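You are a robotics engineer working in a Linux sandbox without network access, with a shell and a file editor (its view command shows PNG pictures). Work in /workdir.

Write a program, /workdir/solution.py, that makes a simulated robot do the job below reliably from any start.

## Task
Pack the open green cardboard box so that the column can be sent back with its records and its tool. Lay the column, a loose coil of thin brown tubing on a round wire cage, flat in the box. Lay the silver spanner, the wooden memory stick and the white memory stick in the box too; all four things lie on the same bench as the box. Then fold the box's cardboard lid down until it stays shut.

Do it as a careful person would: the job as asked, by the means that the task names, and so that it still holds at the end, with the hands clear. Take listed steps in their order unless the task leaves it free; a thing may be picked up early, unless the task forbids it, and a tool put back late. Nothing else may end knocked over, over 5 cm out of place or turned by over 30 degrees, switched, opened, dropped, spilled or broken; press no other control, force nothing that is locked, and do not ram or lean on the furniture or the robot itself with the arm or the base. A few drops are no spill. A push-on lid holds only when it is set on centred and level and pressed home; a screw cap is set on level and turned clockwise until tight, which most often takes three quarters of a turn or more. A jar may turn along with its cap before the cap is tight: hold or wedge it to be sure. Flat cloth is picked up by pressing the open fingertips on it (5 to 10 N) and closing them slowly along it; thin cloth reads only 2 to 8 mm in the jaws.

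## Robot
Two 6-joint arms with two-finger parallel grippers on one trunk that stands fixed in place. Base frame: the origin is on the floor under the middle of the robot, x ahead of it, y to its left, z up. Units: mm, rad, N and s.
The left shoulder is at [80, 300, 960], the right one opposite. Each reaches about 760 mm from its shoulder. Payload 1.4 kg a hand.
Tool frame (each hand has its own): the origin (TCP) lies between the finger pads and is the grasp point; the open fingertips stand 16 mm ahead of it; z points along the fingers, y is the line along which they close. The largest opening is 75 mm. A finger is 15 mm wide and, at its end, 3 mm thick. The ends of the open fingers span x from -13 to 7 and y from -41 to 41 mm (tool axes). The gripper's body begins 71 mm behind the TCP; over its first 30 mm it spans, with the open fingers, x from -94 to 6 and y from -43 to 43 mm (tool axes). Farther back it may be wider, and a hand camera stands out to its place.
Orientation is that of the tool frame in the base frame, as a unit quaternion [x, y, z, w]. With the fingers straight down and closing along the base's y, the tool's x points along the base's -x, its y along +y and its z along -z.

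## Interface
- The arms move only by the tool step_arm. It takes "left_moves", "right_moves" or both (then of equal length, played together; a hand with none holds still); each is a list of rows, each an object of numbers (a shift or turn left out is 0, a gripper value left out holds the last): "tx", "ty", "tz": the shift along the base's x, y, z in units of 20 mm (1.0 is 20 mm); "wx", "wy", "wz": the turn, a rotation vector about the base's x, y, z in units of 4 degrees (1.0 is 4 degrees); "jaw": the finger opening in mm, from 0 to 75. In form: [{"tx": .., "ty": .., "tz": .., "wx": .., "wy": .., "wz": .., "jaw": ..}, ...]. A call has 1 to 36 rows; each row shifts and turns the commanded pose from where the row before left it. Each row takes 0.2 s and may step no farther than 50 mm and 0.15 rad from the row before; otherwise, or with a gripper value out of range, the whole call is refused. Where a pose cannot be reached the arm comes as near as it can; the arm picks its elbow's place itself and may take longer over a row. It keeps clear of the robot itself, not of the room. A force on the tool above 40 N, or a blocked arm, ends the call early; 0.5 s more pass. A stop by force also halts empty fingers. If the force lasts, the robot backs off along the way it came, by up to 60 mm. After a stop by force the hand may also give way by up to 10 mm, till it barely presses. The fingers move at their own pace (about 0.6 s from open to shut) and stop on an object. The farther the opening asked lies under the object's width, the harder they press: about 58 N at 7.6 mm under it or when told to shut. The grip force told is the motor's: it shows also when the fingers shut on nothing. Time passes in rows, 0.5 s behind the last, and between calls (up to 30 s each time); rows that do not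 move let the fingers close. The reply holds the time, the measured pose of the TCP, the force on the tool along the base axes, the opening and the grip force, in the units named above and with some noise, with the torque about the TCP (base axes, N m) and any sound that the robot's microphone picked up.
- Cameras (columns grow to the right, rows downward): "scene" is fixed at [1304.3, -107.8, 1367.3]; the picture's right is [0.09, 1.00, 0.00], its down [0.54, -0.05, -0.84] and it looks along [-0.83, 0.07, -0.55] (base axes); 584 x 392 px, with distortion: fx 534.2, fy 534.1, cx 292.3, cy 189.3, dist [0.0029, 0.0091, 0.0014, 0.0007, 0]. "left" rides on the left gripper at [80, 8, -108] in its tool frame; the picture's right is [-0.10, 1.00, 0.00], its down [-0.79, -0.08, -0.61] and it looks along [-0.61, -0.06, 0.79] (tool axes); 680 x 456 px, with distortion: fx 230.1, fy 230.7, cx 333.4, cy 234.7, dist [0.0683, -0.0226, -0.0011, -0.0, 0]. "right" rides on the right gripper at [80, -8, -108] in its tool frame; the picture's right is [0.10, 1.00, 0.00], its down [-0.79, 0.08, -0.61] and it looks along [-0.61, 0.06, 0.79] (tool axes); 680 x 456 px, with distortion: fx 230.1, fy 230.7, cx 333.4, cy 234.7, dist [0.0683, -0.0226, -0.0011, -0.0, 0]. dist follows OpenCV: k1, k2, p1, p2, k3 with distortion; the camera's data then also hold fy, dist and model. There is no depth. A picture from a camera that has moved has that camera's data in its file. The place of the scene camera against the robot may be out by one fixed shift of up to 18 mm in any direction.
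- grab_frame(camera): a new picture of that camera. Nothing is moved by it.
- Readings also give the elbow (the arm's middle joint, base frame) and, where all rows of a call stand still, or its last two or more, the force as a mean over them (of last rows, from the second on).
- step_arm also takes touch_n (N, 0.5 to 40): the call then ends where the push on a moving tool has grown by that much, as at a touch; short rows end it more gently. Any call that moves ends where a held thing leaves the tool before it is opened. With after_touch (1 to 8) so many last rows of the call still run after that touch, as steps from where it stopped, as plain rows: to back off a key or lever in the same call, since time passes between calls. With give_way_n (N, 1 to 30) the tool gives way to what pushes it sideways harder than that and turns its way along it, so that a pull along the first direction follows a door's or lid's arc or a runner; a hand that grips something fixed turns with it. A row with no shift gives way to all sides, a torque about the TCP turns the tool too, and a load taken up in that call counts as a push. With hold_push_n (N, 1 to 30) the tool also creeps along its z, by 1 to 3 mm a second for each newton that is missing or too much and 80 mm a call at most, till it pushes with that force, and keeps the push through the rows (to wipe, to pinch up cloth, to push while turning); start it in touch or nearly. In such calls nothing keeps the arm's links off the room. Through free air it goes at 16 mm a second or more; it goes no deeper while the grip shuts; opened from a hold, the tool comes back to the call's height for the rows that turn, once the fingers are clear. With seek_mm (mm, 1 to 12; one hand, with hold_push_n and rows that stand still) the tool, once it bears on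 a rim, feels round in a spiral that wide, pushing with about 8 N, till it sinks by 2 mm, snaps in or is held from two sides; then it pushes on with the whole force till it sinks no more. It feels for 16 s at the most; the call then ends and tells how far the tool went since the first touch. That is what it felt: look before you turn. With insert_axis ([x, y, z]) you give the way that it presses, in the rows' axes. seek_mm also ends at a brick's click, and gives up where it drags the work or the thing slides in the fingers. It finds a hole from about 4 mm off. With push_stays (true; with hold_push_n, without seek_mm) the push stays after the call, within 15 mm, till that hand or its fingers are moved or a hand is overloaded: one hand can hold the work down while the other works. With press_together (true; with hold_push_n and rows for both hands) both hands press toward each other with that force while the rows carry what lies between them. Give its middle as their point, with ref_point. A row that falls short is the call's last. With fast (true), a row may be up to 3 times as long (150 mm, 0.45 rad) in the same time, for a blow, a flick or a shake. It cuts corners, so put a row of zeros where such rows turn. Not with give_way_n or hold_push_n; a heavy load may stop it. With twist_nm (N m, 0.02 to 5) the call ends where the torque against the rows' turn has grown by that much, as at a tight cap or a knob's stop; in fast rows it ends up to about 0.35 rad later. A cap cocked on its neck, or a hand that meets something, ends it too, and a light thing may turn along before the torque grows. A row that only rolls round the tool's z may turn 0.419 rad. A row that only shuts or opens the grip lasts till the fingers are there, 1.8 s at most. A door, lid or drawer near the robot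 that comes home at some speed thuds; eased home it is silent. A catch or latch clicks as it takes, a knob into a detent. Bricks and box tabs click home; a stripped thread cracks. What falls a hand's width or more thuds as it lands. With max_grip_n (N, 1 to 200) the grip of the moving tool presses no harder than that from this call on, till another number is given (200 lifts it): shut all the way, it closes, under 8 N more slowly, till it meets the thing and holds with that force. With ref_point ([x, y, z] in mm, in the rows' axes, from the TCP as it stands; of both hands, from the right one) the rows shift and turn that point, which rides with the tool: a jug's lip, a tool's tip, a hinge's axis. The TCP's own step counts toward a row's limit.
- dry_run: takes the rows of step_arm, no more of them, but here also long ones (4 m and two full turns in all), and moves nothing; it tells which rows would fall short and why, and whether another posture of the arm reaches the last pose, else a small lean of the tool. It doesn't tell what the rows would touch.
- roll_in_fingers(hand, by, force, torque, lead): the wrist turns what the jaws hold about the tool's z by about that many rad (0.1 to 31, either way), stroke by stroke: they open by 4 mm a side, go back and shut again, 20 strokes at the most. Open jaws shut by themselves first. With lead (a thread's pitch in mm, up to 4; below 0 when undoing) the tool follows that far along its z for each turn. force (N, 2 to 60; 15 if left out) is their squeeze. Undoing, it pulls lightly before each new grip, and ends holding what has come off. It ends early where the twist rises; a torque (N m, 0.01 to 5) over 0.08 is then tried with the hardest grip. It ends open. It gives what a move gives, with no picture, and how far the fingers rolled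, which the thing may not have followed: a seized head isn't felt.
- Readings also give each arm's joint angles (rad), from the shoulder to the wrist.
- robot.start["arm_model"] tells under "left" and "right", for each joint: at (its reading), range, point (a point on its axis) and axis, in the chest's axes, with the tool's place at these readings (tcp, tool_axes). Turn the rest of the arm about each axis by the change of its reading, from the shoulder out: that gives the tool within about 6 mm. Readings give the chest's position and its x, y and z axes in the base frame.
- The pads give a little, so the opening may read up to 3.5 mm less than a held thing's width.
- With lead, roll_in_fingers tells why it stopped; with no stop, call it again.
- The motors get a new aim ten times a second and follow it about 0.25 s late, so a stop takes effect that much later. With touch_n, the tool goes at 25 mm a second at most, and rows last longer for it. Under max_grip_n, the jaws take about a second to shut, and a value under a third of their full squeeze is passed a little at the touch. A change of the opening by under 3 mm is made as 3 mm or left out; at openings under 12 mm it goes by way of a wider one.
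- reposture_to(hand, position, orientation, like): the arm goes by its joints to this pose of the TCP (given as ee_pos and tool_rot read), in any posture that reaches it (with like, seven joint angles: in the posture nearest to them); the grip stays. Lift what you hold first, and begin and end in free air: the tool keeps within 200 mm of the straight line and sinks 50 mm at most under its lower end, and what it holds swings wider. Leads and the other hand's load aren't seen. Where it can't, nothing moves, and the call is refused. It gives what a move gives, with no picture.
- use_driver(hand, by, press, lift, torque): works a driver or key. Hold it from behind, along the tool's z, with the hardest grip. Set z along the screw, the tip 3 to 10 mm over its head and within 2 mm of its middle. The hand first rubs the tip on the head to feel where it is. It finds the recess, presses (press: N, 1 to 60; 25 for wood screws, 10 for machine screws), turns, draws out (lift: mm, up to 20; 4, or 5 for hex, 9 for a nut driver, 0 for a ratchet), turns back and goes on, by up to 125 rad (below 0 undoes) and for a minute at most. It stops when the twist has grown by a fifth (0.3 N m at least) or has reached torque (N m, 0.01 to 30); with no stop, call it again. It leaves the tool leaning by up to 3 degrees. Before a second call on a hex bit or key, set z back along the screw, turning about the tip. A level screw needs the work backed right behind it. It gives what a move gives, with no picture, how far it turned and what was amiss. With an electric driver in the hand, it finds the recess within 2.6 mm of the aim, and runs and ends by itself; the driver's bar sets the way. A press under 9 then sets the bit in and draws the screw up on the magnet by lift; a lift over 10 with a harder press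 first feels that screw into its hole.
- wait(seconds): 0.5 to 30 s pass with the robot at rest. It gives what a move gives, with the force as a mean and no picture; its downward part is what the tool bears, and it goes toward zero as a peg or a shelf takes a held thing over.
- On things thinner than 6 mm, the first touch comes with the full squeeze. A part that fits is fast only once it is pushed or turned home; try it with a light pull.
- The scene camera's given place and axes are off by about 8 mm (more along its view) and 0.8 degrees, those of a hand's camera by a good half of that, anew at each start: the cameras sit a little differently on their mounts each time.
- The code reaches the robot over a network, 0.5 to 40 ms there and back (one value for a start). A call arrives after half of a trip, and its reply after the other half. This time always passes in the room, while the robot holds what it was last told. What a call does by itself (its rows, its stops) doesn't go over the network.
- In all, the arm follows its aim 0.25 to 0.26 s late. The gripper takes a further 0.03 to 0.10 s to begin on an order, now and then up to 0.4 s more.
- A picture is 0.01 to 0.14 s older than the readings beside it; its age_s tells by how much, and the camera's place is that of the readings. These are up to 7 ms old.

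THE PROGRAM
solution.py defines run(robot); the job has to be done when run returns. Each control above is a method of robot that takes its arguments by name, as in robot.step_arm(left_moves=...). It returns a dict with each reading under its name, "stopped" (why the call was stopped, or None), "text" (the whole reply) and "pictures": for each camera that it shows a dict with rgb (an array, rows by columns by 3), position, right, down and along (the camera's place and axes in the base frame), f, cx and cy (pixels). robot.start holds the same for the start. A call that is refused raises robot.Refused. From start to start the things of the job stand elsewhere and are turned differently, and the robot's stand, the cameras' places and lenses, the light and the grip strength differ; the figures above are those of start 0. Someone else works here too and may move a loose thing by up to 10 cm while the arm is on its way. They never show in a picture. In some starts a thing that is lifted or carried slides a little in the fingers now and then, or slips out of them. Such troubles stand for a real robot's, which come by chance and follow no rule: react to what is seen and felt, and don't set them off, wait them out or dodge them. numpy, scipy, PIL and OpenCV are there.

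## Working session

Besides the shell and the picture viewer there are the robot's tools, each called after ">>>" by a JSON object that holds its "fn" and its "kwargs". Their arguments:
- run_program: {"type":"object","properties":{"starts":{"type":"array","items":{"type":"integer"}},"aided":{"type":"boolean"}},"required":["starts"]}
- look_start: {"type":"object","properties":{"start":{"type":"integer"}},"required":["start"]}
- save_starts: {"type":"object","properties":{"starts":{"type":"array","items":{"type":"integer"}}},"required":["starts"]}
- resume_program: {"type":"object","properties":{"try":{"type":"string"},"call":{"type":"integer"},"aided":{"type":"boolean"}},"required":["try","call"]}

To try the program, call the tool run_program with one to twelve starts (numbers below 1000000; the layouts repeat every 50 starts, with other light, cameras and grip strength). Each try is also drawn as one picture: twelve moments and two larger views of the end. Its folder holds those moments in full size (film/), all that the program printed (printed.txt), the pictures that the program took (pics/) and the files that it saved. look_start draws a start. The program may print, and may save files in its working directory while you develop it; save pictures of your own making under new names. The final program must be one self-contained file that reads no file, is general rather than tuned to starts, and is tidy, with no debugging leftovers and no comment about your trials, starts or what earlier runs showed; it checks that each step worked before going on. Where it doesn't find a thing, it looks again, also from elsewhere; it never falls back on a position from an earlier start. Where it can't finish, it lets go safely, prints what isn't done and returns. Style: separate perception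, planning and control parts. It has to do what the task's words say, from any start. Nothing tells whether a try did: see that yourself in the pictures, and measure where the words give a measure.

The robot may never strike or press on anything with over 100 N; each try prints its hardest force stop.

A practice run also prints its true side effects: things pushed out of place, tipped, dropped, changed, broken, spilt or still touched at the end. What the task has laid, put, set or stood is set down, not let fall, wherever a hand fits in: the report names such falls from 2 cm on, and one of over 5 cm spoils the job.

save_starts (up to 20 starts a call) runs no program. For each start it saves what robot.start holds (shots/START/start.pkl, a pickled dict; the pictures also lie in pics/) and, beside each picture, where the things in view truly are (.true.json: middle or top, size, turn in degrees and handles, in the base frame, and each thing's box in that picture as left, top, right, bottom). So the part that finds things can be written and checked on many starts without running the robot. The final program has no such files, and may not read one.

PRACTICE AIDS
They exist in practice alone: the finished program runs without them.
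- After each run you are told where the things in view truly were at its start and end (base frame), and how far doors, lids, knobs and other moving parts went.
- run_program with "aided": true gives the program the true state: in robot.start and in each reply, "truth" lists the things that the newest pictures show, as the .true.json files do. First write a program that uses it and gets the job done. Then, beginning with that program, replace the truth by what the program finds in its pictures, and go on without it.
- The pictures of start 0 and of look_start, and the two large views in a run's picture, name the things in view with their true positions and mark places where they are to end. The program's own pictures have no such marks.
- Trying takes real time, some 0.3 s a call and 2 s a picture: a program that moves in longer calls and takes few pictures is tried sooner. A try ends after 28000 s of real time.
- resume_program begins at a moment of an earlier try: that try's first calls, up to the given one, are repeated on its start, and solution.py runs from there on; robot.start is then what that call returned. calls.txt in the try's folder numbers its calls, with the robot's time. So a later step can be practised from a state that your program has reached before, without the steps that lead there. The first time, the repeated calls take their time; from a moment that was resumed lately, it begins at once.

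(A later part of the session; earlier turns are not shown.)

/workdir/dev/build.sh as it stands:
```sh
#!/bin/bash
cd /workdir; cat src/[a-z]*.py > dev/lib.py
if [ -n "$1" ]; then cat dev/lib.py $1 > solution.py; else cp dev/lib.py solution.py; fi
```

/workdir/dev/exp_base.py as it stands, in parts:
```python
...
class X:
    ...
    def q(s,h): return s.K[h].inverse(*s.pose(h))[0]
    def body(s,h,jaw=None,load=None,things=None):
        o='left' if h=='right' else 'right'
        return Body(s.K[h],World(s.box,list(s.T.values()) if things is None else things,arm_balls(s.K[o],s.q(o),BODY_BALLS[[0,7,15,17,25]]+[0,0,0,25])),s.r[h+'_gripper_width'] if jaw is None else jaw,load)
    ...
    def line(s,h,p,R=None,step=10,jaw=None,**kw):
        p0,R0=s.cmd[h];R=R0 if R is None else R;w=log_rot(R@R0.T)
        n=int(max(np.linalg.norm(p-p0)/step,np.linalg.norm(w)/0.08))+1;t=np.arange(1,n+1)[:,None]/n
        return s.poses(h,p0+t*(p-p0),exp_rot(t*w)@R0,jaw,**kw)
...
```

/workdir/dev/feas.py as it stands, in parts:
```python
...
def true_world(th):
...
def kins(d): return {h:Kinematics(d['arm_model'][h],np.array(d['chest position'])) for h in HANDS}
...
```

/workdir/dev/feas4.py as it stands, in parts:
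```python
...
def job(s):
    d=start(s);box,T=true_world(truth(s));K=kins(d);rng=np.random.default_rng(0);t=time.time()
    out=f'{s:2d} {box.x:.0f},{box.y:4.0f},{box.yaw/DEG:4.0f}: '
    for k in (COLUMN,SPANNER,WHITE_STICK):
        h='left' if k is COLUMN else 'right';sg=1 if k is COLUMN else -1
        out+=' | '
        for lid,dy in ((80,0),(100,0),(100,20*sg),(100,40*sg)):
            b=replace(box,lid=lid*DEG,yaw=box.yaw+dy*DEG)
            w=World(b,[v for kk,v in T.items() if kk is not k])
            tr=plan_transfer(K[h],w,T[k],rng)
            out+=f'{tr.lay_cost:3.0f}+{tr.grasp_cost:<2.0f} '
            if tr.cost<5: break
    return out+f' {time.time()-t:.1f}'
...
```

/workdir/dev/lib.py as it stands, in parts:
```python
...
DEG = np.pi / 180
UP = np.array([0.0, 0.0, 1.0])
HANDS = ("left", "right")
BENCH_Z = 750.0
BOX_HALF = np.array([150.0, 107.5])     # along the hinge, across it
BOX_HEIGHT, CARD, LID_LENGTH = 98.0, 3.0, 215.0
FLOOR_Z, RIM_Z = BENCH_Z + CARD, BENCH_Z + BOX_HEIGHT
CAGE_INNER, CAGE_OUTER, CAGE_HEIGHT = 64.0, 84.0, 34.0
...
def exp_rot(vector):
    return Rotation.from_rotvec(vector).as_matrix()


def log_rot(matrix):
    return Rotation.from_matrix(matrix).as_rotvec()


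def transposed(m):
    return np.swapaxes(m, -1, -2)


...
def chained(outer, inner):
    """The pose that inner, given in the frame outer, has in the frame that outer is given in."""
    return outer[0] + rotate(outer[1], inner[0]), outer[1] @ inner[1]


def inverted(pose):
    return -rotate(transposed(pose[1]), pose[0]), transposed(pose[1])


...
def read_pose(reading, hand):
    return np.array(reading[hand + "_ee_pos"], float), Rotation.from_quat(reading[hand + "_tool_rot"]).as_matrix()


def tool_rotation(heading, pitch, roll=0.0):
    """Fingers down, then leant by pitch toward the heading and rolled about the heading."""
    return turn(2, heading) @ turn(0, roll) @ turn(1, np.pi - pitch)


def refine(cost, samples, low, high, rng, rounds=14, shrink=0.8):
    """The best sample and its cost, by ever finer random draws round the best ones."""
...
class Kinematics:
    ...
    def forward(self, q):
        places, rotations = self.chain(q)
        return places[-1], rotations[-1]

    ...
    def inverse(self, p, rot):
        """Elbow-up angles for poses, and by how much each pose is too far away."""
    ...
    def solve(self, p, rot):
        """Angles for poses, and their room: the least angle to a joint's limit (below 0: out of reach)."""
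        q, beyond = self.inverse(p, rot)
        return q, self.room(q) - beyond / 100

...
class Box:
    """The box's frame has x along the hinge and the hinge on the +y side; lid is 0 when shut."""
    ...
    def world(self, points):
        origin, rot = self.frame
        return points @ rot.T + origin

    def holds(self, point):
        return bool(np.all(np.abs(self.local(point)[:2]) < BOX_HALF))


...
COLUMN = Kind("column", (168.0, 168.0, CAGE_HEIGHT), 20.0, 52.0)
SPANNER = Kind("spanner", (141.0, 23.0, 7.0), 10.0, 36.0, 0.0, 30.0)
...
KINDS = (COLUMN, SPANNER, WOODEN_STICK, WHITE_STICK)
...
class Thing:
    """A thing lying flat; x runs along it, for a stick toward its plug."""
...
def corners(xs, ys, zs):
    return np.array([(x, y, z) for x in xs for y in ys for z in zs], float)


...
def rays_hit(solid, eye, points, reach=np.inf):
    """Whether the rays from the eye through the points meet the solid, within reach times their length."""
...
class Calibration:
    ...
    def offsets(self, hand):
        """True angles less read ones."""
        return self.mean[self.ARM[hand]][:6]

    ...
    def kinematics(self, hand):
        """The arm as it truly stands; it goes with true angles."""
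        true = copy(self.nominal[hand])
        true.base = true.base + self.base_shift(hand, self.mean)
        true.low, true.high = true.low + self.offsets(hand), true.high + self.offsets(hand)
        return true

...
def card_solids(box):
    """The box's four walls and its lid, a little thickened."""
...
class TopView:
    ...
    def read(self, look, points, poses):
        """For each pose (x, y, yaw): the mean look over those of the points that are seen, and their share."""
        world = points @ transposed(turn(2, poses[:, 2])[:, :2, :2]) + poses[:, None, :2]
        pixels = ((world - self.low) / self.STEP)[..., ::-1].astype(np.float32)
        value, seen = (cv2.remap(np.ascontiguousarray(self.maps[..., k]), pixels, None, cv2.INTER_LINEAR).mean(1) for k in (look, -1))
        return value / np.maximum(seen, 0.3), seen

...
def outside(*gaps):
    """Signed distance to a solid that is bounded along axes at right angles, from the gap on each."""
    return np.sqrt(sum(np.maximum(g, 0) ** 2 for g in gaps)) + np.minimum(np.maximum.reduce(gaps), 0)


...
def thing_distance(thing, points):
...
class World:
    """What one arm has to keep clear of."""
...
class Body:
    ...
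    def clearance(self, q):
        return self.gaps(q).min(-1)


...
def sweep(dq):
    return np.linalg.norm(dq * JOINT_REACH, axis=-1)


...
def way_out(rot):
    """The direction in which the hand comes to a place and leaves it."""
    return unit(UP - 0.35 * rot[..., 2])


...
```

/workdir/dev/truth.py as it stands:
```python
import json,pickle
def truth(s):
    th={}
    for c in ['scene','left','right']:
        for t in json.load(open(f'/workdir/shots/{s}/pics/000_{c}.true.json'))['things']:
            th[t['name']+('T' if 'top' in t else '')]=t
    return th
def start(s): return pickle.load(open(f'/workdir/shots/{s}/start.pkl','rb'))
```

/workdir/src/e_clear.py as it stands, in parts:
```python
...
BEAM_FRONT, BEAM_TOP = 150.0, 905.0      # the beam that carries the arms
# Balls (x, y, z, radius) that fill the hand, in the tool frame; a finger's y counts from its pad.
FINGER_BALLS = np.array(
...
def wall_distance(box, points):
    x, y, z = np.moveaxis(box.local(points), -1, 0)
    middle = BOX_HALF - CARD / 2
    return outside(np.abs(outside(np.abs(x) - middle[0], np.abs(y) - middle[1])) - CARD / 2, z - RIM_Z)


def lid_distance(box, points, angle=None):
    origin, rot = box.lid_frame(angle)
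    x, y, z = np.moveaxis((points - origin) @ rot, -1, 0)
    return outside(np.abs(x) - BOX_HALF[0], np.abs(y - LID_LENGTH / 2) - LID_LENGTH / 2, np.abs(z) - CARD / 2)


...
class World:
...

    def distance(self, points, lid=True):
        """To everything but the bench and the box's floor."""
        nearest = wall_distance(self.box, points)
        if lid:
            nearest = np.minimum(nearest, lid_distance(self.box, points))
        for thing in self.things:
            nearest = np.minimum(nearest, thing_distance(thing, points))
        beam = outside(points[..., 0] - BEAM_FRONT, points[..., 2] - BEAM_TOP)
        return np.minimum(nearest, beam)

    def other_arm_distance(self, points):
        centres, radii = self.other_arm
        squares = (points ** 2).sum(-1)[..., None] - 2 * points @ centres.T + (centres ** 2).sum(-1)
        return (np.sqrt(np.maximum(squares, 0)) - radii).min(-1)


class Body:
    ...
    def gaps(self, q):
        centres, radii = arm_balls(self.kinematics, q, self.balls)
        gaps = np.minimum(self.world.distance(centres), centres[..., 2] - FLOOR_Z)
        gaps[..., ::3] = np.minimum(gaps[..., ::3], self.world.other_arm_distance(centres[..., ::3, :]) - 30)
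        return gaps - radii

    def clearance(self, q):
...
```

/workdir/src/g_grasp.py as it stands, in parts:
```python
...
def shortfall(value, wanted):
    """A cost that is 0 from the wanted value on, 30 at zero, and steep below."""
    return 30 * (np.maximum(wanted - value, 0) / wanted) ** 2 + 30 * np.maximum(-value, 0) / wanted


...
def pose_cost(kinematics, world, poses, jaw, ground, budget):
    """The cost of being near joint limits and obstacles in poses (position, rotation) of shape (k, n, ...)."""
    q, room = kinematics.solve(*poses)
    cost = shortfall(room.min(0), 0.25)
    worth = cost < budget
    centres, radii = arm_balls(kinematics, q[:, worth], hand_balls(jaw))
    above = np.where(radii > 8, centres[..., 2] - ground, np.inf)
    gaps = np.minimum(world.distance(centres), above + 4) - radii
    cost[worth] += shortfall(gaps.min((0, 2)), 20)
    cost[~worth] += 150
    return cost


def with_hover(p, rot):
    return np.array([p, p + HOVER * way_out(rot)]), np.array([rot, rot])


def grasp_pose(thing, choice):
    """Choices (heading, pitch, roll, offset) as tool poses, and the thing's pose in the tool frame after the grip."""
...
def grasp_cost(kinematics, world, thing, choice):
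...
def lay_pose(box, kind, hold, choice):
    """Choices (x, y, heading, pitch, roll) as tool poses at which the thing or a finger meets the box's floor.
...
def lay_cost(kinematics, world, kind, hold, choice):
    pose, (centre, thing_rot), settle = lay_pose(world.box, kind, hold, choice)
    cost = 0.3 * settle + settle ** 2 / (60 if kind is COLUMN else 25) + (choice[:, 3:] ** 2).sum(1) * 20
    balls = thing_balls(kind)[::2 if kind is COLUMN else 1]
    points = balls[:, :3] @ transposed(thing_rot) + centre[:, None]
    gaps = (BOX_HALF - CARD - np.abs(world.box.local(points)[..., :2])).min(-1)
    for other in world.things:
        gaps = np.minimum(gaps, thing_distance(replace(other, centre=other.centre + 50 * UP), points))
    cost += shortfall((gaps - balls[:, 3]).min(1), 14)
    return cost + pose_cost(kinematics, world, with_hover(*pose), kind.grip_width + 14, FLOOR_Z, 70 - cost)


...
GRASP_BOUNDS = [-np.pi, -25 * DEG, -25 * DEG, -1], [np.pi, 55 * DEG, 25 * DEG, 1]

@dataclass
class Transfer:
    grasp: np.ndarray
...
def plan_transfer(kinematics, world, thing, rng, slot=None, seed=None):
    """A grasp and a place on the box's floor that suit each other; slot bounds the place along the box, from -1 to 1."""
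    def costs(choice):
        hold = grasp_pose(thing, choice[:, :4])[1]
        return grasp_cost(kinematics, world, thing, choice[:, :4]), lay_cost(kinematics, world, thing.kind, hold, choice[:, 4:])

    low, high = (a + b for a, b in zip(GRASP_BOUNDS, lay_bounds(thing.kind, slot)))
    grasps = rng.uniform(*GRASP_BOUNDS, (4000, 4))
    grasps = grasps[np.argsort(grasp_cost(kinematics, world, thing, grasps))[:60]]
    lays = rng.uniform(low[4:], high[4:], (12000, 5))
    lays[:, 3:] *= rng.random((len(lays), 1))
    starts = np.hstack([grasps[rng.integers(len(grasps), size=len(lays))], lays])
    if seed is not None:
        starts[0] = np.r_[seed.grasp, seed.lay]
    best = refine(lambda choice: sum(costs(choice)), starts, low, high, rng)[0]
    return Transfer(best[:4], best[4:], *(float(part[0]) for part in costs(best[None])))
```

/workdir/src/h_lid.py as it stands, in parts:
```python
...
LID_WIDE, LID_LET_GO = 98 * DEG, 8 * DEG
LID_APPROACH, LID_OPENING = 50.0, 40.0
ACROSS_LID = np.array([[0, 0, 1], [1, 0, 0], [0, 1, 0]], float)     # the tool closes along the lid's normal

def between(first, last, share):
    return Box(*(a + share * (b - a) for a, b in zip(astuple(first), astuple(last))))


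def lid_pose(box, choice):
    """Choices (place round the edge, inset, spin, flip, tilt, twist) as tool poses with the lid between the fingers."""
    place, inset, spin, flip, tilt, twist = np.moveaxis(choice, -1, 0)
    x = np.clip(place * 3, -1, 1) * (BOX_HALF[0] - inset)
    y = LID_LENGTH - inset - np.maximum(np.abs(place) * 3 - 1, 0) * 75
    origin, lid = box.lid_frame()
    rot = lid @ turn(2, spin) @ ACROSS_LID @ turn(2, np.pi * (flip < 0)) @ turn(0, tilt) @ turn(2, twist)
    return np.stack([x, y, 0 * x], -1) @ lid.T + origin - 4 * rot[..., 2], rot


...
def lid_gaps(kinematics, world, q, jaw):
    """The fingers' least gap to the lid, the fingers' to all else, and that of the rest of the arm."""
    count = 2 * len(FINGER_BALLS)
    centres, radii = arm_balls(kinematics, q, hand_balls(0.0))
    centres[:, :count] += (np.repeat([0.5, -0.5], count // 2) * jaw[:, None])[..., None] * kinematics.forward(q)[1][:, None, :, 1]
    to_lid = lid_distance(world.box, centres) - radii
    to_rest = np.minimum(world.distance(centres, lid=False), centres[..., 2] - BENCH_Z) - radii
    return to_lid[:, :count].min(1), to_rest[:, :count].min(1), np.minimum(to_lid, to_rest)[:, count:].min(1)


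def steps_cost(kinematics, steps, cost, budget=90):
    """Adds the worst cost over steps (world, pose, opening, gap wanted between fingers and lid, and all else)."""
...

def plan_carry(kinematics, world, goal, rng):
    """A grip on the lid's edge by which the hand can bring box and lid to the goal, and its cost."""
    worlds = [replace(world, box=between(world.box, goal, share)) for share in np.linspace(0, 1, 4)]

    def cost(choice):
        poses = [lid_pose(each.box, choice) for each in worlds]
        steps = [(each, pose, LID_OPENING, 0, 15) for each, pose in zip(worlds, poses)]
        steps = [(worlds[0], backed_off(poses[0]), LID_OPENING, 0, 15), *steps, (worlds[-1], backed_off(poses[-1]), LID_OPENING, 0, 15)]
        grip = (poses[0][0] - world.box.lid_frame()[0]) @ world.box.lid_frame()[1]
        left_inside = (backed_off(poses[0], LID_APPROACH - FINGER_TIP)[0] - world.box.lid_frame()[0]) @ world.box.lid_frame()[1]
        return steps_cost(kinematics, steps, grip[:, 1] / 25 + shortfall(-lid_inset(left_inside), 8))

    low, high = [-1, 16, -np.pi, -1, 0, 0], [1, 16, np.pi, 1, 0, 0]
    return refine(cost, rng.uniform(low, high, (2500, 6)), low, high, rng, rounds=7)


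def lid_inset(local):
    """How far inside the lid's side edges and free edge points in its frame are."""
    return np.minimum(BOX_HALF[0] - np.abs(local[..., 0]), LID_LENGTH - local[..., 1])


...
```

View /workdir/start0/pics/000_scene.png

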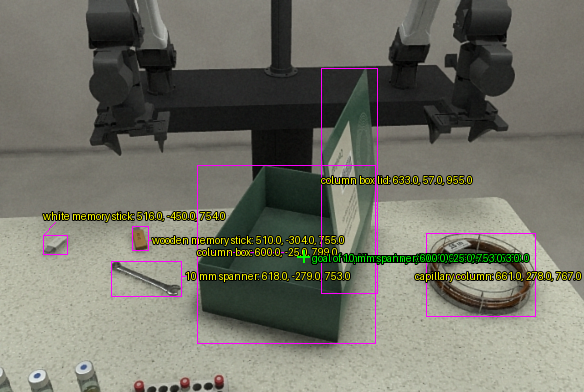

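```bash
cd /workdir; python - <<'E'
import re
s=open('src/h_lid.py').read()
a=s.index('def plan_carry');b=s.index('def lid_inset')
s=s[:a]+s[b:]
a=s.index('def between');b=s.index('def lid_pose')
s=s[:a]+s[b:]
s=s.replace("LID_APPROACH, LID_OPENING = 50.0, 40.0","LID_APPROACH = 50.0")
open('src/h_lid.py','w').write(s)
E
cat > src/i_stage.py <<'E'
# ======================================================================================
# Planning: where the box has to stand, and how to slide it there
# ======================================================================================

WALL_OPENING = 44.0
FREE_BENCH = 480.0, 730.0               # the least x of the box's centre, and the most x that it may newly cover


def between(first, last, share):
    return Box(*(a + share * (b - a) for a, b in zip(astuple(first), astuple(last))))


def wall_pose(box, choice):
    """Choices (wall, place along it, flip, pitch) as tool poses with the top of a wall between the fingers."""
    wall, place, flip, pitch = np.moveaxis(choice, -1, 0)
    wall, half = np.round(wall), BOX_HALF - CARD / 2
    x, y = np.where(wall, wall, place) * half[0], np.where(wall, place, -1) * half[1]
    heading = box.yaw + np.pi / 2 * wall + np.pi * (flip < 0)
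    return box.world(np.stack([x, y, 0 * x + RIM_Z - 10], -1)), tool_rotation(heading, pitch)


def plan_slide(kinematics, world, goal, rng):
    """A grip on a wall by which the hand can slide the box to the goal, and its cost."""
    boxes = [between(world.box, goal, share) for share in (0, 0.5, 1)]

    def cost(choice):
        poses = [with_hover(*wall_pose(box, choice)) for box in boxes]
        rolls = [kinematics.inverse(p[0], rot[0])[0][:, 5] for p, rot in poses]
        steps = [pose_cost(kinematics, World(box, []), pose, WALL_OPENING, BENCH_Z, 60) for box, pose in zip(boxes, poses)]
        return np.max(steps, 0) + choice[:, 1] ** 2 + 100 * (np.ptp(rolls, axis=0) > np.pi)

    low, high = [-1.49, -0.85, -1, -25 * DEG], [1.49, 0.85, 1, 65 * DEG]
    return refine(cost, rng.uniform(low, high, (1200, 4)), low, high, rng, rounds=5)


def free_place(world, wanted):
    """The place nearest to the wanted one to which the box can slide without meeting anything, or None."""
    edge = np.linspace(-1, 1, 13)
    rim = np.vstack([corners(edge, (-1, 1), [0]), corners((-1, 1), edge, [0])]) * [*BOX_HALF, 1] + (BENCH_Z + 3) * UP
    shares = np.linspace(0.1, 1, 10)
    shifts = corners(np.arange(-150, 41, 10), np.arange(-100, 101, 10), [0])
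    swept = np.array([between(world.box, wanted, share).world(rim) for share in shares])
    swept = swept + shifts[:, None, None] * shares[:, None, None]
    blocked = swept[..., 0] > FREE_BENCH[1]
    for thing in world.things:
        if not world.box.holds(thing.centre):
            blocked |= thing_distance(thing, swept) < 16
    blocked &= outside(*np.moveaxis(np.abs(world.box.local(swept)[..., :2]) - BOX_HALF, -1, 0)) > 5
    free = shifts[~blocked.any((1, 2)) & (wanted.x + shifts[:, 0] >= min(FREE_BENCH[0], world.box.x))]
    if not len(free):
        return None
    x, y, _ = free[np.argmin(np.linalg.norm(free, axis=1))]
    return replace(wanted, x=wanted.x + x, y=wanted.y + y)


def moved_world(world, box):
    """The world after the box has been slid, with what is in it."""
    def moved(thing):
        return Thing(thing.kind, box.world(world.box.local(thing.centre)), thing.yaw + box.yaw - world.box.yaw)

    return replace(world, box=box, things=[moved(thing) if world.box.holds(thing.centre) else thing for thing in world.things])


def stands(arms, world, rng):
    """Ways in which the box could stand and the cost of getting it so, roughly the cheapest first."""
    box = world.box
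    lids = [(box.lid, 0)] + [(LID_WIDE, 5)] * (box.lid < LID_WIDE - 8 * DEG)
    for lid, cost in lids:
        yield replace(box, lid=lid), cost
    for angle, nearer in ((20, 0), (-20, 0), (0, 60), (35, 20), (-35, 20), (55, 40), (-55, 40)):
        place = free_place(world, replace(box, x=box.x - nearer, yaw=box.yaw + angle * DEG))
        if place is not None:
            effort = 7 + abs(angle) / 12 + np.hypot(place.x - box.x, place.y - box.y) / 40
            effort += min(plan_slide(kinematics, world, place, rng)[1] for kinematics in arms.values())
            for lid, cost in lids:
                yield replace(place, lid=lid), effort + cost * 0.6


@dataclass
class Stage:
    box: Box
    hand: str
    slot: tuple
    cost: float


def plan_stage(arms, world, thing, slots, rng):
    """The best stand of the box, hand and slot for laying a thing; slots maps each to a cost that it brings later."""
    others = replace(world, things=[other for other in world.things if other.kind is not thing.kind])
    reach = {hand: best_grasps(kinematics, others, thing, rng)[1] for hand, kinematics in arms.items()}
    hands = [hand for hand in arms if reach[hand] < min(reach.values()) + 8]
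    best = None
    for box, effort in stands(arms, world, rng):
        for hand in hands:
            for slot, later in slots.items():
                if best is None or effort + later + reach[hand] < best.cost - 1:
                    cost = effort + later + plan_transfer(arms[hand], moved_world(others, box), thing, rng, slot).cost
                    if best is None or cost < best.cost:
                        best = Stage(box, hand, slot, cost)
        if best.cost - min(slots.values()) - min(reach.values()) < 11:
            break
    return best


def column_slots(arms, world, rng):
    """Both ends of the box as slots for the column, each with the cost of laying the spanner beside it."""
    slots = dict.fromkeys(((-1, -0.5), (0.5, 1)), 0)
    things = {thing.kind: thing for thing in world.things}
    if SPANNER in things and not world.box.holds(things[SPANNER].centre):
        for slot in slots:
            centre = world.box.world(np.array([np.mean(slot) * (BOX_HALF[0] - CAGE_OUTER), 0, FLOOR_Z + CAGE_HEIGHT / 2]))
            later = replace(world, things=list({**things, COLUMN: Thing(COLUMN, centre)}.values()))
            slots[slot] = plan_stage(arms, later, things[SPANNER], {None: 0}, rng).cost
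    return slots


def plan_look(body, mount, points, distance, start, earlier, rng):
    """Angles from which the hand's camera has points in plain view from about a distance, unlike earlier ones."""
    kin = body.kinematics

    def cost(q):
        eye, axes = chained(kin.forward(q), mount)
        local = (points - eye[:, None]) @ axes
        x, y = np.moveaxis(np.arctan2(local[..., :2], local[..., 2:]), -1, 0)
        total = 150 * np.mean(np.maximum(np.abs(x) - 0.8, 0) ** 2 + np.maximum(np.abs(y + 0.3) - 0.35, 0) ** 2, 1)
        total += ((np.linalg.norm(local.mean(1), axis=1) - distance) / 70) ** 2 + sweep(q - start) / 200
        total += 12 * np.mean(np.any([rays_hit(solid, eye[:, None], points, 1) for solid in card_solids(body.world.box)], 0), 1)
        total += sum(10 * np.exp(-np.sum((q - other) ** 2, 1) / 0.6) for other in earlier)
        worth = total <= np.percentile(total, 30)
        total[worth] += 3 * shortfall(body.clearance(q[worth]), 60)
        return total + 100 * ~worth

    low, high = kin.low + 0.25, kin.high - 0.25
    low[0], high[0] = -1.2, 1.2
    return refine(cost, rng.uniform(low, high, (5000, 6)), low, high, rng, rounds=10)[0]


E
python - <<'E'
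s=open('/workdir/src/g_grasp.py').read()
s=s.replace('''    grasps = rng.uniform(*GRASP_BOUNDS, (4000, 4))
    grasps = grasps[np.argsort(grasp_cost(kinematics, world, thing, grasps))[:60]]
''','''    grasps = best_grasps(kinematics, world, thing, rng)[0]
''')
s=s.replace('''@dataclass
class Transfer:''','''def best_grasps(kinematics, world, thing, rng):
    """Some good grasps, and the cost of the best."""
    grasps = rng.uniform(*GRASP_BOUNDS, (4000, 4))
    grasps[:, 2] *= rng.random(len(grasps))
    costs = grasp_cost(kinematics, world, thing, grasps)
    return grasps[np.argsort(costs)[:60]], costs.min()


@dataclass
class Transfer:''')
open('/workdir/src/g_grasp.py','w').write(s)
E
dev/build.sh; cd dev; cat > feas6.py <<'E'
from feas import *
from multiprocessing import Pool
np.set_printoptions(precision=1,suppress=True,linewidth=200)
def job(s):
    d=start(s);box,T=true_world(truth(s));K=kins(d);rng=np.random.default_rng(0);t=time.time();home=box
    out=f'{s:2d} {box.x:.0f},{box.y:4.0f},{box.yaw/DEG:4.0f}: '
    w=World(box,list(T.values()))
    for k in KINDS:
        th=[x for x in w.things if x.kind is k][0]
        slots=column_slots(K,w,rng) if k is COLUMN else {None:0}
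        st=plan_stage(K,w,th,slots,rng);b=st.box
        out+=' | '
        if b.lid!=w.box.lid: out+='W '
        if b.yaw!=w.box.yaw or b.x!=w.box.x: out+=f'[{b.x-home.x:.0f},{b.y-home.y:.0f},{(b.yaw-home.yaw)/DEG:.0f}] '
        w=moved_world(w,b);w.things=[x for x in w.things if x.kind is not k]
        tr=plan_transfer(K[st.hand],w,th,rng,st.slot)
        hold=grasp_pose(th,tr.grasp)[1];_,(c,R),settle=lay_pose(w.box,k,hold,tr.lay)
        w.things.append(Thing(k,c-settle*UP,tr.lay[2]))
        out+=f'{st.hand[0]} {tr.grasp_cost:.0f}+{tr.lay_cost:.0f}'
    if b.x!=home.x or b.yaw!=home.yaw:
        out+=f' back {min(plan_slide(K[h],w,replace(home,lid=b.lid),rng)[1] for h in HANDS):.0f}'
    return out+f'  {time.time()-t:.0f}s'
with Pool(2) as p:
    for o in p.imap(job,[int(a) for a in sys.argv[1:]] or range(40)): print(o,flush=True)
E
export OMP_NUM_THREADS=1 OPENBLAS_NUM_THREADS=1; timeout 570 python feas6.py
```

```text
 0 600, -25, -22:  | l 2+2 | r 3+1 | r 3+1 | r 1+14  18s
 1 659,  25,  85:  | l 1+65 | r 16+72 | W r 5+29 | r 3+28  25s
 2 576,   3,  90:  | W l 2+19 | [-30,20,-35] r 2+2 | r 2+2 | r 0+0 back 3  27s
 3 508,  13,-120:  | l 0+2 | r 2+1 | r 4+0 | r 1+14  15s
 4 536,  37,  34:  | W [-20,0,-35] l 1+0 | r 2+0 | r 1+0 | r 0+13 back 0  34s
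 5 572,  24, 155:  | l 1+0 | [-70,-40,35] r 2+3 | r 6+6 | r 1+4 back 0  30s
 6 507,   1,  74:  | W [-20,30,-55] l 0+6 | r 1+2 | r 1+0 | r 1+16 back 0  39s
 7 550,  -2,  89:  | W l 2+17 | [-40,0,-55] r 15+9 | r 15+0 | r 1+4 back 0  36s
 8 634, 111,  -2:  | l 0+9 | [-60,0,0] r 4+4 | l 3+2 | r 1+29 back 0  37s
 9 555, -19, -16:  | l 0+9 | r 1+1 | r 1+0 | W r 0+14  17s
10 522, -20,  87:  | W l 1+16 | [0,0,-20] r 0+2 | r 4+4 | r 4+3 back 0  35s
11 578,  -4, -99:  | l 0+4 | r 2+1 | r 2+1 | r 0+6  14s
12 557,  28,   3:  | W l 1+0 | r 1+1 | r 2+2 | r 0+16  25s
13 613,  43,  82:  | l 1+65 | W r 1+46 | [-70,10,-35] r 3+1 | r 0+1 back 17  27s
14 572, -31,  81:  | W [-60,0,0] l 1+40 | r 2+6 | r 1+2 | [-60,0,-20] r 1+0 back 0  36s
15 596,  44, 173:  | l 1+3 | [-50,-60,35] r 1+1 | r 1+0 | l 5+23 back 0  43s
16 591,-100,-134:  | [-30,30,-20] l 3+1 | r 3+1 | r 1+0 | r 1+9 back 0  18s
17 538,  69,  88:  | W [-50,0,0] l 0+7 | [-50,0,-35] r 0+3 | r 1+0 | r 1+14 back 0  41s
18 579, 100, 176:  | l 1+0 | [-70,0,55] r 1+3 | r 2+0 | r 2+18 back 0  44s
19 559, -25, 102:  | [-20,10,35] l 1+2 | [-60,10,90] r 1+4 | r 2+5 | r 3+11 back 6  42s
20 546, -14, 101:  | W l 0+7 | [-20,0,-35] r 0+1 | r 2+2 | r 0+4 back 18  39s
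21 666,  -7,-173:  | [-60,-10,0] l 0+15 | W r 0+7 | r 7+0 | r 2+21 back 0  34s
22 530, 100, -90:  | l 0+1 | r 15+2 | [0,0,20] r 4+1 | r 0+21 back 0  23s
23 599,  33,-169:  | l 0+6 | W r 1+10 | r 3+3 | r 0+14  30s
24 630, 159,  96:  | l 1+65 | W r 3+68 | [-70,10,-35] r 2+7 | r 1+8 back 43  28s
25 548, -47, -84:  | l 0+5 | r 2+2 | r 6+1 | r 1+12  12s
26 472, -81, -29:  | l 0+5 | r 2+1 | r 0+2 | r 1+22  18s
27 536,  55, -86:  | l 0+1 | r 1+2 | r 2+0 | W r 0+7  10s
28 502, 135,   6:  | l 0+7 | r 1+1 | r 4+3 | r 0+13  26s
29 515, -10, -36:  | l 1+1 | r 2+1 | r 2+1 | W r 1+18  17s
30 529, -10, -74:  | l 0+0 | r 2+2 | l 1+0 | W r 1+22  19s
31 607,  -2, 110:  | [-70,-20,35] l 1+1 | [-110,-20,90] r 1+0 | r 1+0 | r 1+9 back 11  41s
32 588,  25,  20:  | [-50,60,-35] l 1+2 | r 2+1 | l 1+0 | r 1+19 back 0  40s
33 619,  76,-124:  | l 0+6 | r 8+10 | [-60,10,0] r 3+3 | r 3+12 back 0  34s
34 500, -29,  30:  | W [-20,0,-35] l 1+0 | r 1+0 | r 0+0 | r 1+19 back 0  26s
35 568,  -3,   2:  | W l 1+1 | r 1+1 | r 2+0 | r 1+16  23s
36 616,  44,  87:  | W l 4+43 | [-110,20,-55] r 4+3 | r 2+0 | r 0+13 back 32  32s
37 564,  62,-169:  | l 0+0 | [-30,0,20] r 1+5 | r 37+1 | r 2+18 back 0  35s
38 511,  22,  24:  | W [0,0,-20] l 1+1 | r 1+1 | r 1+0 | r 2+18 back 0  33s
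```

```bash
cd /workdir; python - <<'E'
s=open('src/i_stage.py').read()
a=s.index('def plan_slide');b=s.index('def free_place')
s=s[:a]+'''def plan_slide(kinematics, world, goal, rng):
    """A grip on a wall or on the lid (a pose in the box's frame) by which the hand can slide the box to the goal; and its cost."""
    boxes = [between(world.box, replace(goal, lid=world.box.lid), share) for share in np.linspace(0, 1, 4)]

    def best(pose_of, low, high):
        def cost(choice):
            steps = [(World(box, []), pose_of(box, choice), SLIDE_OPENING, 20, 20) for box in boxes]
            return steps_cost(kinematics, steps, (steps[0][1][0][:, 2] - RIM_Z + 10) / 25)

        choice, least = refine(cost, rng.uniform(low, high, (1500, len(low))), low, high, rng, rounds=6)
        return chained(inverted(world.box.frame), pose_of(world.box, choice)), least

    return min(best(wall_pose, [-1.49, -0.85, -1, -25 * DEG], [1.49, 0.85, 1, 65 * DEG]),
               best(lid_pose, [-1, 18, -np.pi, -1, 0, 0], [1, 18, np.pi, 1, 0, 0]), key=lambda pair: pair[1])


'''+s[b:]
s=s.replace("WALL_OPENING = 44.0","SLIDE_OPENING = 56.0")
s=s.replace('''    blocked = swept[..., 0] > FREE_BENCH[1]
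    for thing in world.things:
        if not world.box.holds(thing.centre):
            blocked |= thing_distance(thing, swept) < 16
    blocked &= outside(*np.moveaxis(np.abs(world.box.local(swept)[..., :2]) - BOX_HALF, -1, 0)) > 5
    free = shifts[~blocked.any((1, 2)) & (wanted.x + shifts[:, 0] >= min(FREE_BENCH[0], world.box.x))]
''','''    new = outside(*np.moveaxis(np.abs(world.box.local(swept)[..., :2]) - BOX_HALF, -1, 0)) > 5
    blocked = (new & (swept[..., 0] > FREE_BENCH[1])).any((1, 2)) | (wanted.x + shifts[:, 0] < min(FREE_BENCH[0], world.box.x))
    for thing in world.things:
        if not world.box.holds(thing.centre):
            gaps, now = thing_distance(thing, swept).min(2), thing_distance(thing, world.box.world(rim)).min()
            blocked |= (gaps.min(1) < min(16, now - 3)) | (gaps[:, -1] < min(50, now))
    free = shifts[~blocked]
''')
a=s.index('def stands');b=s.index('@dataclass')
s=s[:a]+'''def stands(world):
    """Ways in which the box could stand and the effort of getting it so, roughly the least first."""
    box = world.box
    lids = [(box.lid, 0)] + [(LID_WIDE, 4)] * (box.lid < LID_WIDE - 8 * DEG)
    for lid, effort in lids:
        yield replace(box, lid=lid), effort
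    for angle, nearer in ((20, 0), (-20, 0), (0, 60), (35, 20), (-35, 20), (55, 40), (-55, 40), (35, 90), (-35, 90)):
        place = free_place(world, replace(box, x=box.x - nearer, yaw=box.yaw + angle * DEG))
        for lid, effort in lids * (place is not None):
            yield replace(place, lid=lid), effort + 6 + abs(angle) / 12 + np.hypot(place.x - box.x, place.y - box.y) / 40


def slide_cost(arms, world, goal, rng):
    if (goal.x, goal.y, goal.yaw) == (world.box.x, world.box.y, world.box.yaw):
        return 0
    return min(plan_slide(kinematics, World(replace(world.box, lid=goal.lid), []), goal, rng)[1] for kinematics in arms.values())


'''+s[b:]
s=s.replace('''    for box, effort in stands(arms, world, rng):''','''    for box, effort in stands(world):''')
s=s.replace('''                    if best is None or cost < best.cost:
                        best = Stage(box, hand, slot, cost)
''','''                    if best is None or cost < best.cost:
                        stage = Stage(box, hand, slot, cost + 0.6 * slide_cost(arms, world, box, rng))
                        best = stage if best is None or stage.cost < best.cost else best
''')
open('src/i_stage.py','w').write(s)

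s=open('src/e_clear.py').read()
s=s.replace('''    def distance(self, points, lid=True):
        """To everything but the bench and the box's floor."""
        nearest = wall_distance(self.box, points)
        if lid:
            nearest = np.minimum(nearest, lid_distance(self.box, points))
        for thing in self.things:
            nearest = np.minimum(nearest, thing_distance(thing, points))
        beam = outside(points[..., 0] - BEAM_FRONT, points[..., 2] - BEAM_TOP)
        return np.minimum(nearest, beam)
''','''    def gaps(self, centres, radii, lid=True):
        """From balls to everything but the bench and the box's floor. Things count as farther off than they are."""
        nearest = np.minimum(wall_distance(self.box, centres), outside(centres[..., 0] - BEAM_FRONT, centres[..., 2] - BEAM_TOP))
        nearest = (np.minimum(nearest, lid_distance(self.box, centres)) if lid else nearest) - radii
        for thing in self.things:
            nearest = np.minimum(nearest, THING_SCALE * (thing_distance(thing, centres) - radii))
        return nearest
''')
s=s.replace('''        gaps = np.minimum(self.world.distance(centres), centres[..., 2] - FLOOR_Z)
        gaps[..., ::3] = np.minimum(gaps[..., ::3], self.world.other_arm_distance(centres[..., ::3, :]) - 30)
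        return gaps - radii
''','''        gaps = np.minimum(self.world.gaps(centres, radii), centres[..., 2] - FLOOR_Z - radii)
        gaps[..., ::3] = np.minimum(gaps[..., ::3], self.world.other_arm_distance(centres[..., ::3, :]) - radii[::3] - 30)
        return gaps
''')
s=s.replace('''# Balls (x, y, z, radius) that fill the hand''','''THING_SCALE = 1.5                       # grazing a thing matters less than shoving the box
# Balls (x, y, z, radius) that fill the hand''')
open('src/e_clear.py','w').write(s)
s=open('src/g_grasp.py').read()
s=s.replace("gaps = np.minimum(world.distance(centres), above + 4) - radii","gaps = np.minimum(world.gaps(centres, radii), above + 4 - radii)")
s=s.replace('''    gaps = (BOX_HALF - CARD - np.abs(world.box.local(points)[..., :2])).min(-1)
    for other in world.things:
        gaps = np.minimum(gaps, thing_distance(replace(other, centre=other.centre + 50 * UP), points))
    cost += shortfall((gaps - balls[:, 3]).min(1), 14)
''','''    gaps = (BOX_HALF - CARD - np.abs(world.box.local(points)[..., :2])).min(-1) - balls[:, 3]
    for other in world.things:
        gaps = np.minimum(gaps, THING_SCALE * (thing_distance(replace(other, centre=other.centre + 50 * UP), points) - balls[:, 3]))
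    cost += shortfall(gaps.min(1), 14) + np.maximum(gaps.mean(1) - 14, 0) / 20       # packed close, things leave room
''')
open('src/g_grasp.py','w').write(s)
s=open('src/h_lid.py').read()
s=s.replace("to_rest = np.minimum(world.distance(centres, lid=False), centres[..., 2] - BENCH_Z) - radii","to_rest = np.minimum(world.gaps(centres, radii, lid=False), centres[..., 2] - BENCH_Z - radii)")
open('src/h_lid.py','w').write(s)
E
dev/build.sh; cd dev; export OMP_NUM_THREADS=1 OPENBLAS_NUM_THREADS=1; nohup python feas6.py > feas6.out 2>&1 &
```

```text
(no output)
```

```bash
cd /workdir; cat > src/k_control.py <<'E'
# ======================================================================================
# Control
# ======================================================================================

TRAIL = np.array([0.15, 0.8, 0.45, 0.33, 0.3, 0.3]) * DEG       # how far a moving joint trails its aim
ROW_KEYS, ROW_UNITS = ("tx", "ty", "tz", "wx", "wy", "wz"), np.repeat([20.0, 4 * DEG], 3)
SLOW, FAST = 6.0, 28.0                                          # mm a row


class Setback(Exception):
    """A step did not work; it may at another try."""


class Link:
    """The robot and its latest reading."""

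    def __init__(self, robot):
        self.robot, self.reading = robot, robot.start

    def picture(self, camera):
        return self.robot.grab_frame(camera=camera)["pictures"][camera]

    def step(self, hand, rows, **options):
        """Plays rows; gives the reason why they were stopped, or None."""
        try:
            self.reading = self.robot.step_arm(**{hand + "_moves": rows}, **options)
        except self.robot.Refused as refusal:
            raise Setback(f"a move was refused: {refusal}") from refusal
        return self.reading["stopped"]


class Arm:
    """Moves one arm along paths of true joint angles, and makes up for the lag of its soft joints."""

    def __init__(self, hand, link, calibration):
        self.hand, self.link, self.calibration = hand, link, calibration
        self.nominal = calibration.nominal[hand]
        self.start_anew()

    def start_anew(self):
        self.aim = read_pose(self.link.reading, self.hand)      # the pose that the robot has been told
        self.wanted = self.read_angles                          # the read angles that this is meant to bring
        self.way, self.bias = np.zeros(6), np.zeros(6)          # each joint's last direction, and its lasting error

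    @property
    def read_angles(self):
        return self.nominal.inverse(*read_pose(self.link.reading, self.hand))[0]

    @property
    def angles(self):
        return self.read_angles + self.calibration.offsets(self.hand)

    @property
    def kinematics(self):
        return self.calibration.kinematics(self.hand)

    @property
    def pose(self):
        return self.kinematics.forward(self.angles)

    @property
    def goal(self):
        return self.wanted + self.calibration.offsets(self.hand)

    @property
    def jaw(self):
        return self.link.reading[self.hand + "_gripper_width"]

    @property
    def miss(self):
        """From where the TCP should be to where it is."""
        return self.nominal.forward(self.read_angles)[0] - self.nominal.forward(self.wanted)[0]

    def play(self, rows, **options):
        stopped = self.link.step(self.hand, rows, **options)
        if stopped:
            self.start_anew()
            raise Setback(f"the {self.hand} arm was {stopped}")

    def send(self, path, jaws=None):
        """One call, with a row for each of the path's points."""
        rows, aim = [], self.aim
        for k, q in enumerate(path - self.calibration.offsets(self.hand)):
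            self.way, self.wanted = np.clip(self.way + (q - self.wanted) / TRAIL, -1, 1), q
            lead = np.clip(q + self.way * TRAIL + self.bias, self.nominal.low + 0.01, self.nominal.high - 0.01)
            p, rot = self.nominal.forward(lead)
            rows.append(dict(zip(ROW_KEYS, (np.r_[p - aim[0], log_rot(rot @ aim[1].T)] / ROW_UNITS).tolist())))
            aim = p, rot
            if jaws is not None:
                rows[-1]["jaw"] = float(jaws[k])
        self.play(rows)
        self.aim = aim

    def correct(self):
        self.bias = np.clip(self.bias + 0.6 * (self.wanted - self.read_angles), -2 * DEG, 2 * DEG)

    def follow(self, path, pace, jaws=None, correcting=True):
        """Follows a path at a pace given for each point; the slower it goes, the more often it is corrected."""
        path = np.vstack([self.goal, path])
        pace = np.broadcast_to(pace, len(path) - 1)
        p, rot = self.kinematics.forward(path)
        turns = np.linalg.norm(log_rot(rot[1:] @ transposed(rot[:-1])), axis=1)
        time = np.r_[0, np.cumsum(np.maximum(np.linalg.norm(np.diff(p, axis=0), axis=1) / pace, turns / np.minimum(pace / 160, 0.1)) + 1e-6)]
        at = np.linspace(0, time[-1], int(time[-1]) + 2)[1:]
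        points = np.column_stack([np.interp(at, time, joint) for joint in path.T])
        calls = np.cumsum(1 / np.interp(np.interp(at, time[1:], pace), (SLOW, 14, 22), (3, 5, 34))).astype(int)
        for call in np.unique(calls):
            self.send(points[calls == call], None if jaws is None else np.interp(at[calls == call], time[1:], jaws))
            if correcting:
                self.correct()

    def glide(self, pose, pace=SLOW, correcting=True):
        """Moves the TCP along a straight line."""
        p, rot = self.kinematics.forward(self.goal)
        shares = np.linspace(0, 1, 21)[1:, None]
        path, room = self.kinematics.solve(p + shares * (pose[0] - p), exp_rot(shares * log_rot(pose[1] @ rot.T)) @ rot)
        if room.min() < -0.03:
            raise Setback(f"a place is out of the {self.hand} arm's reach")
        self.follow(path, pace, correcting=correcting)

    def settle(self, within=2.0):
        for _ in range(4):
            if np.linalg.norm(self.miss) > within:
                self.send(self.goal[None])
                self.correct()

    def touch_down(self, pose, beyond):
        """Comes to a pose at which the hand or its load meets the ground, and leans on that a little."""
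        self.glide((pose[0] + 7 * way_out(pose[1]), pose[1]))
        self.settle()
        self.glide(pose, 4, correcting=False)
        self.glide((pose[0] - beyond * UP, pose[1]), 4, correcting=False)

    def open(self, opening):
        self.play([{"jaw": float(opening)}])

    def grip(self, force):
        self.play([{"jaw": 0.0}], max_grip_n=force)


E
cat dev/feas6.out
```

```text
 0 600, -25, -22:  | l 2+4 | r 2+3 | r 2+2 | r 0+2  11s
 1 659,  25,  85:  | l 1+66 | W [-70,40,-35] r 14+4 | r 1+8 | r 1+2 back 4  32s
 2 576,   3,  90:  | W [-10,20,20] l 0+8 | [-90,30,-15] r 2+6 | r 0+1 | r 0+2 back 3  48s
 3 508,  13,-120:  | l 0+4 | r 1+4 | r 4+2 | r 2+2  7s
```

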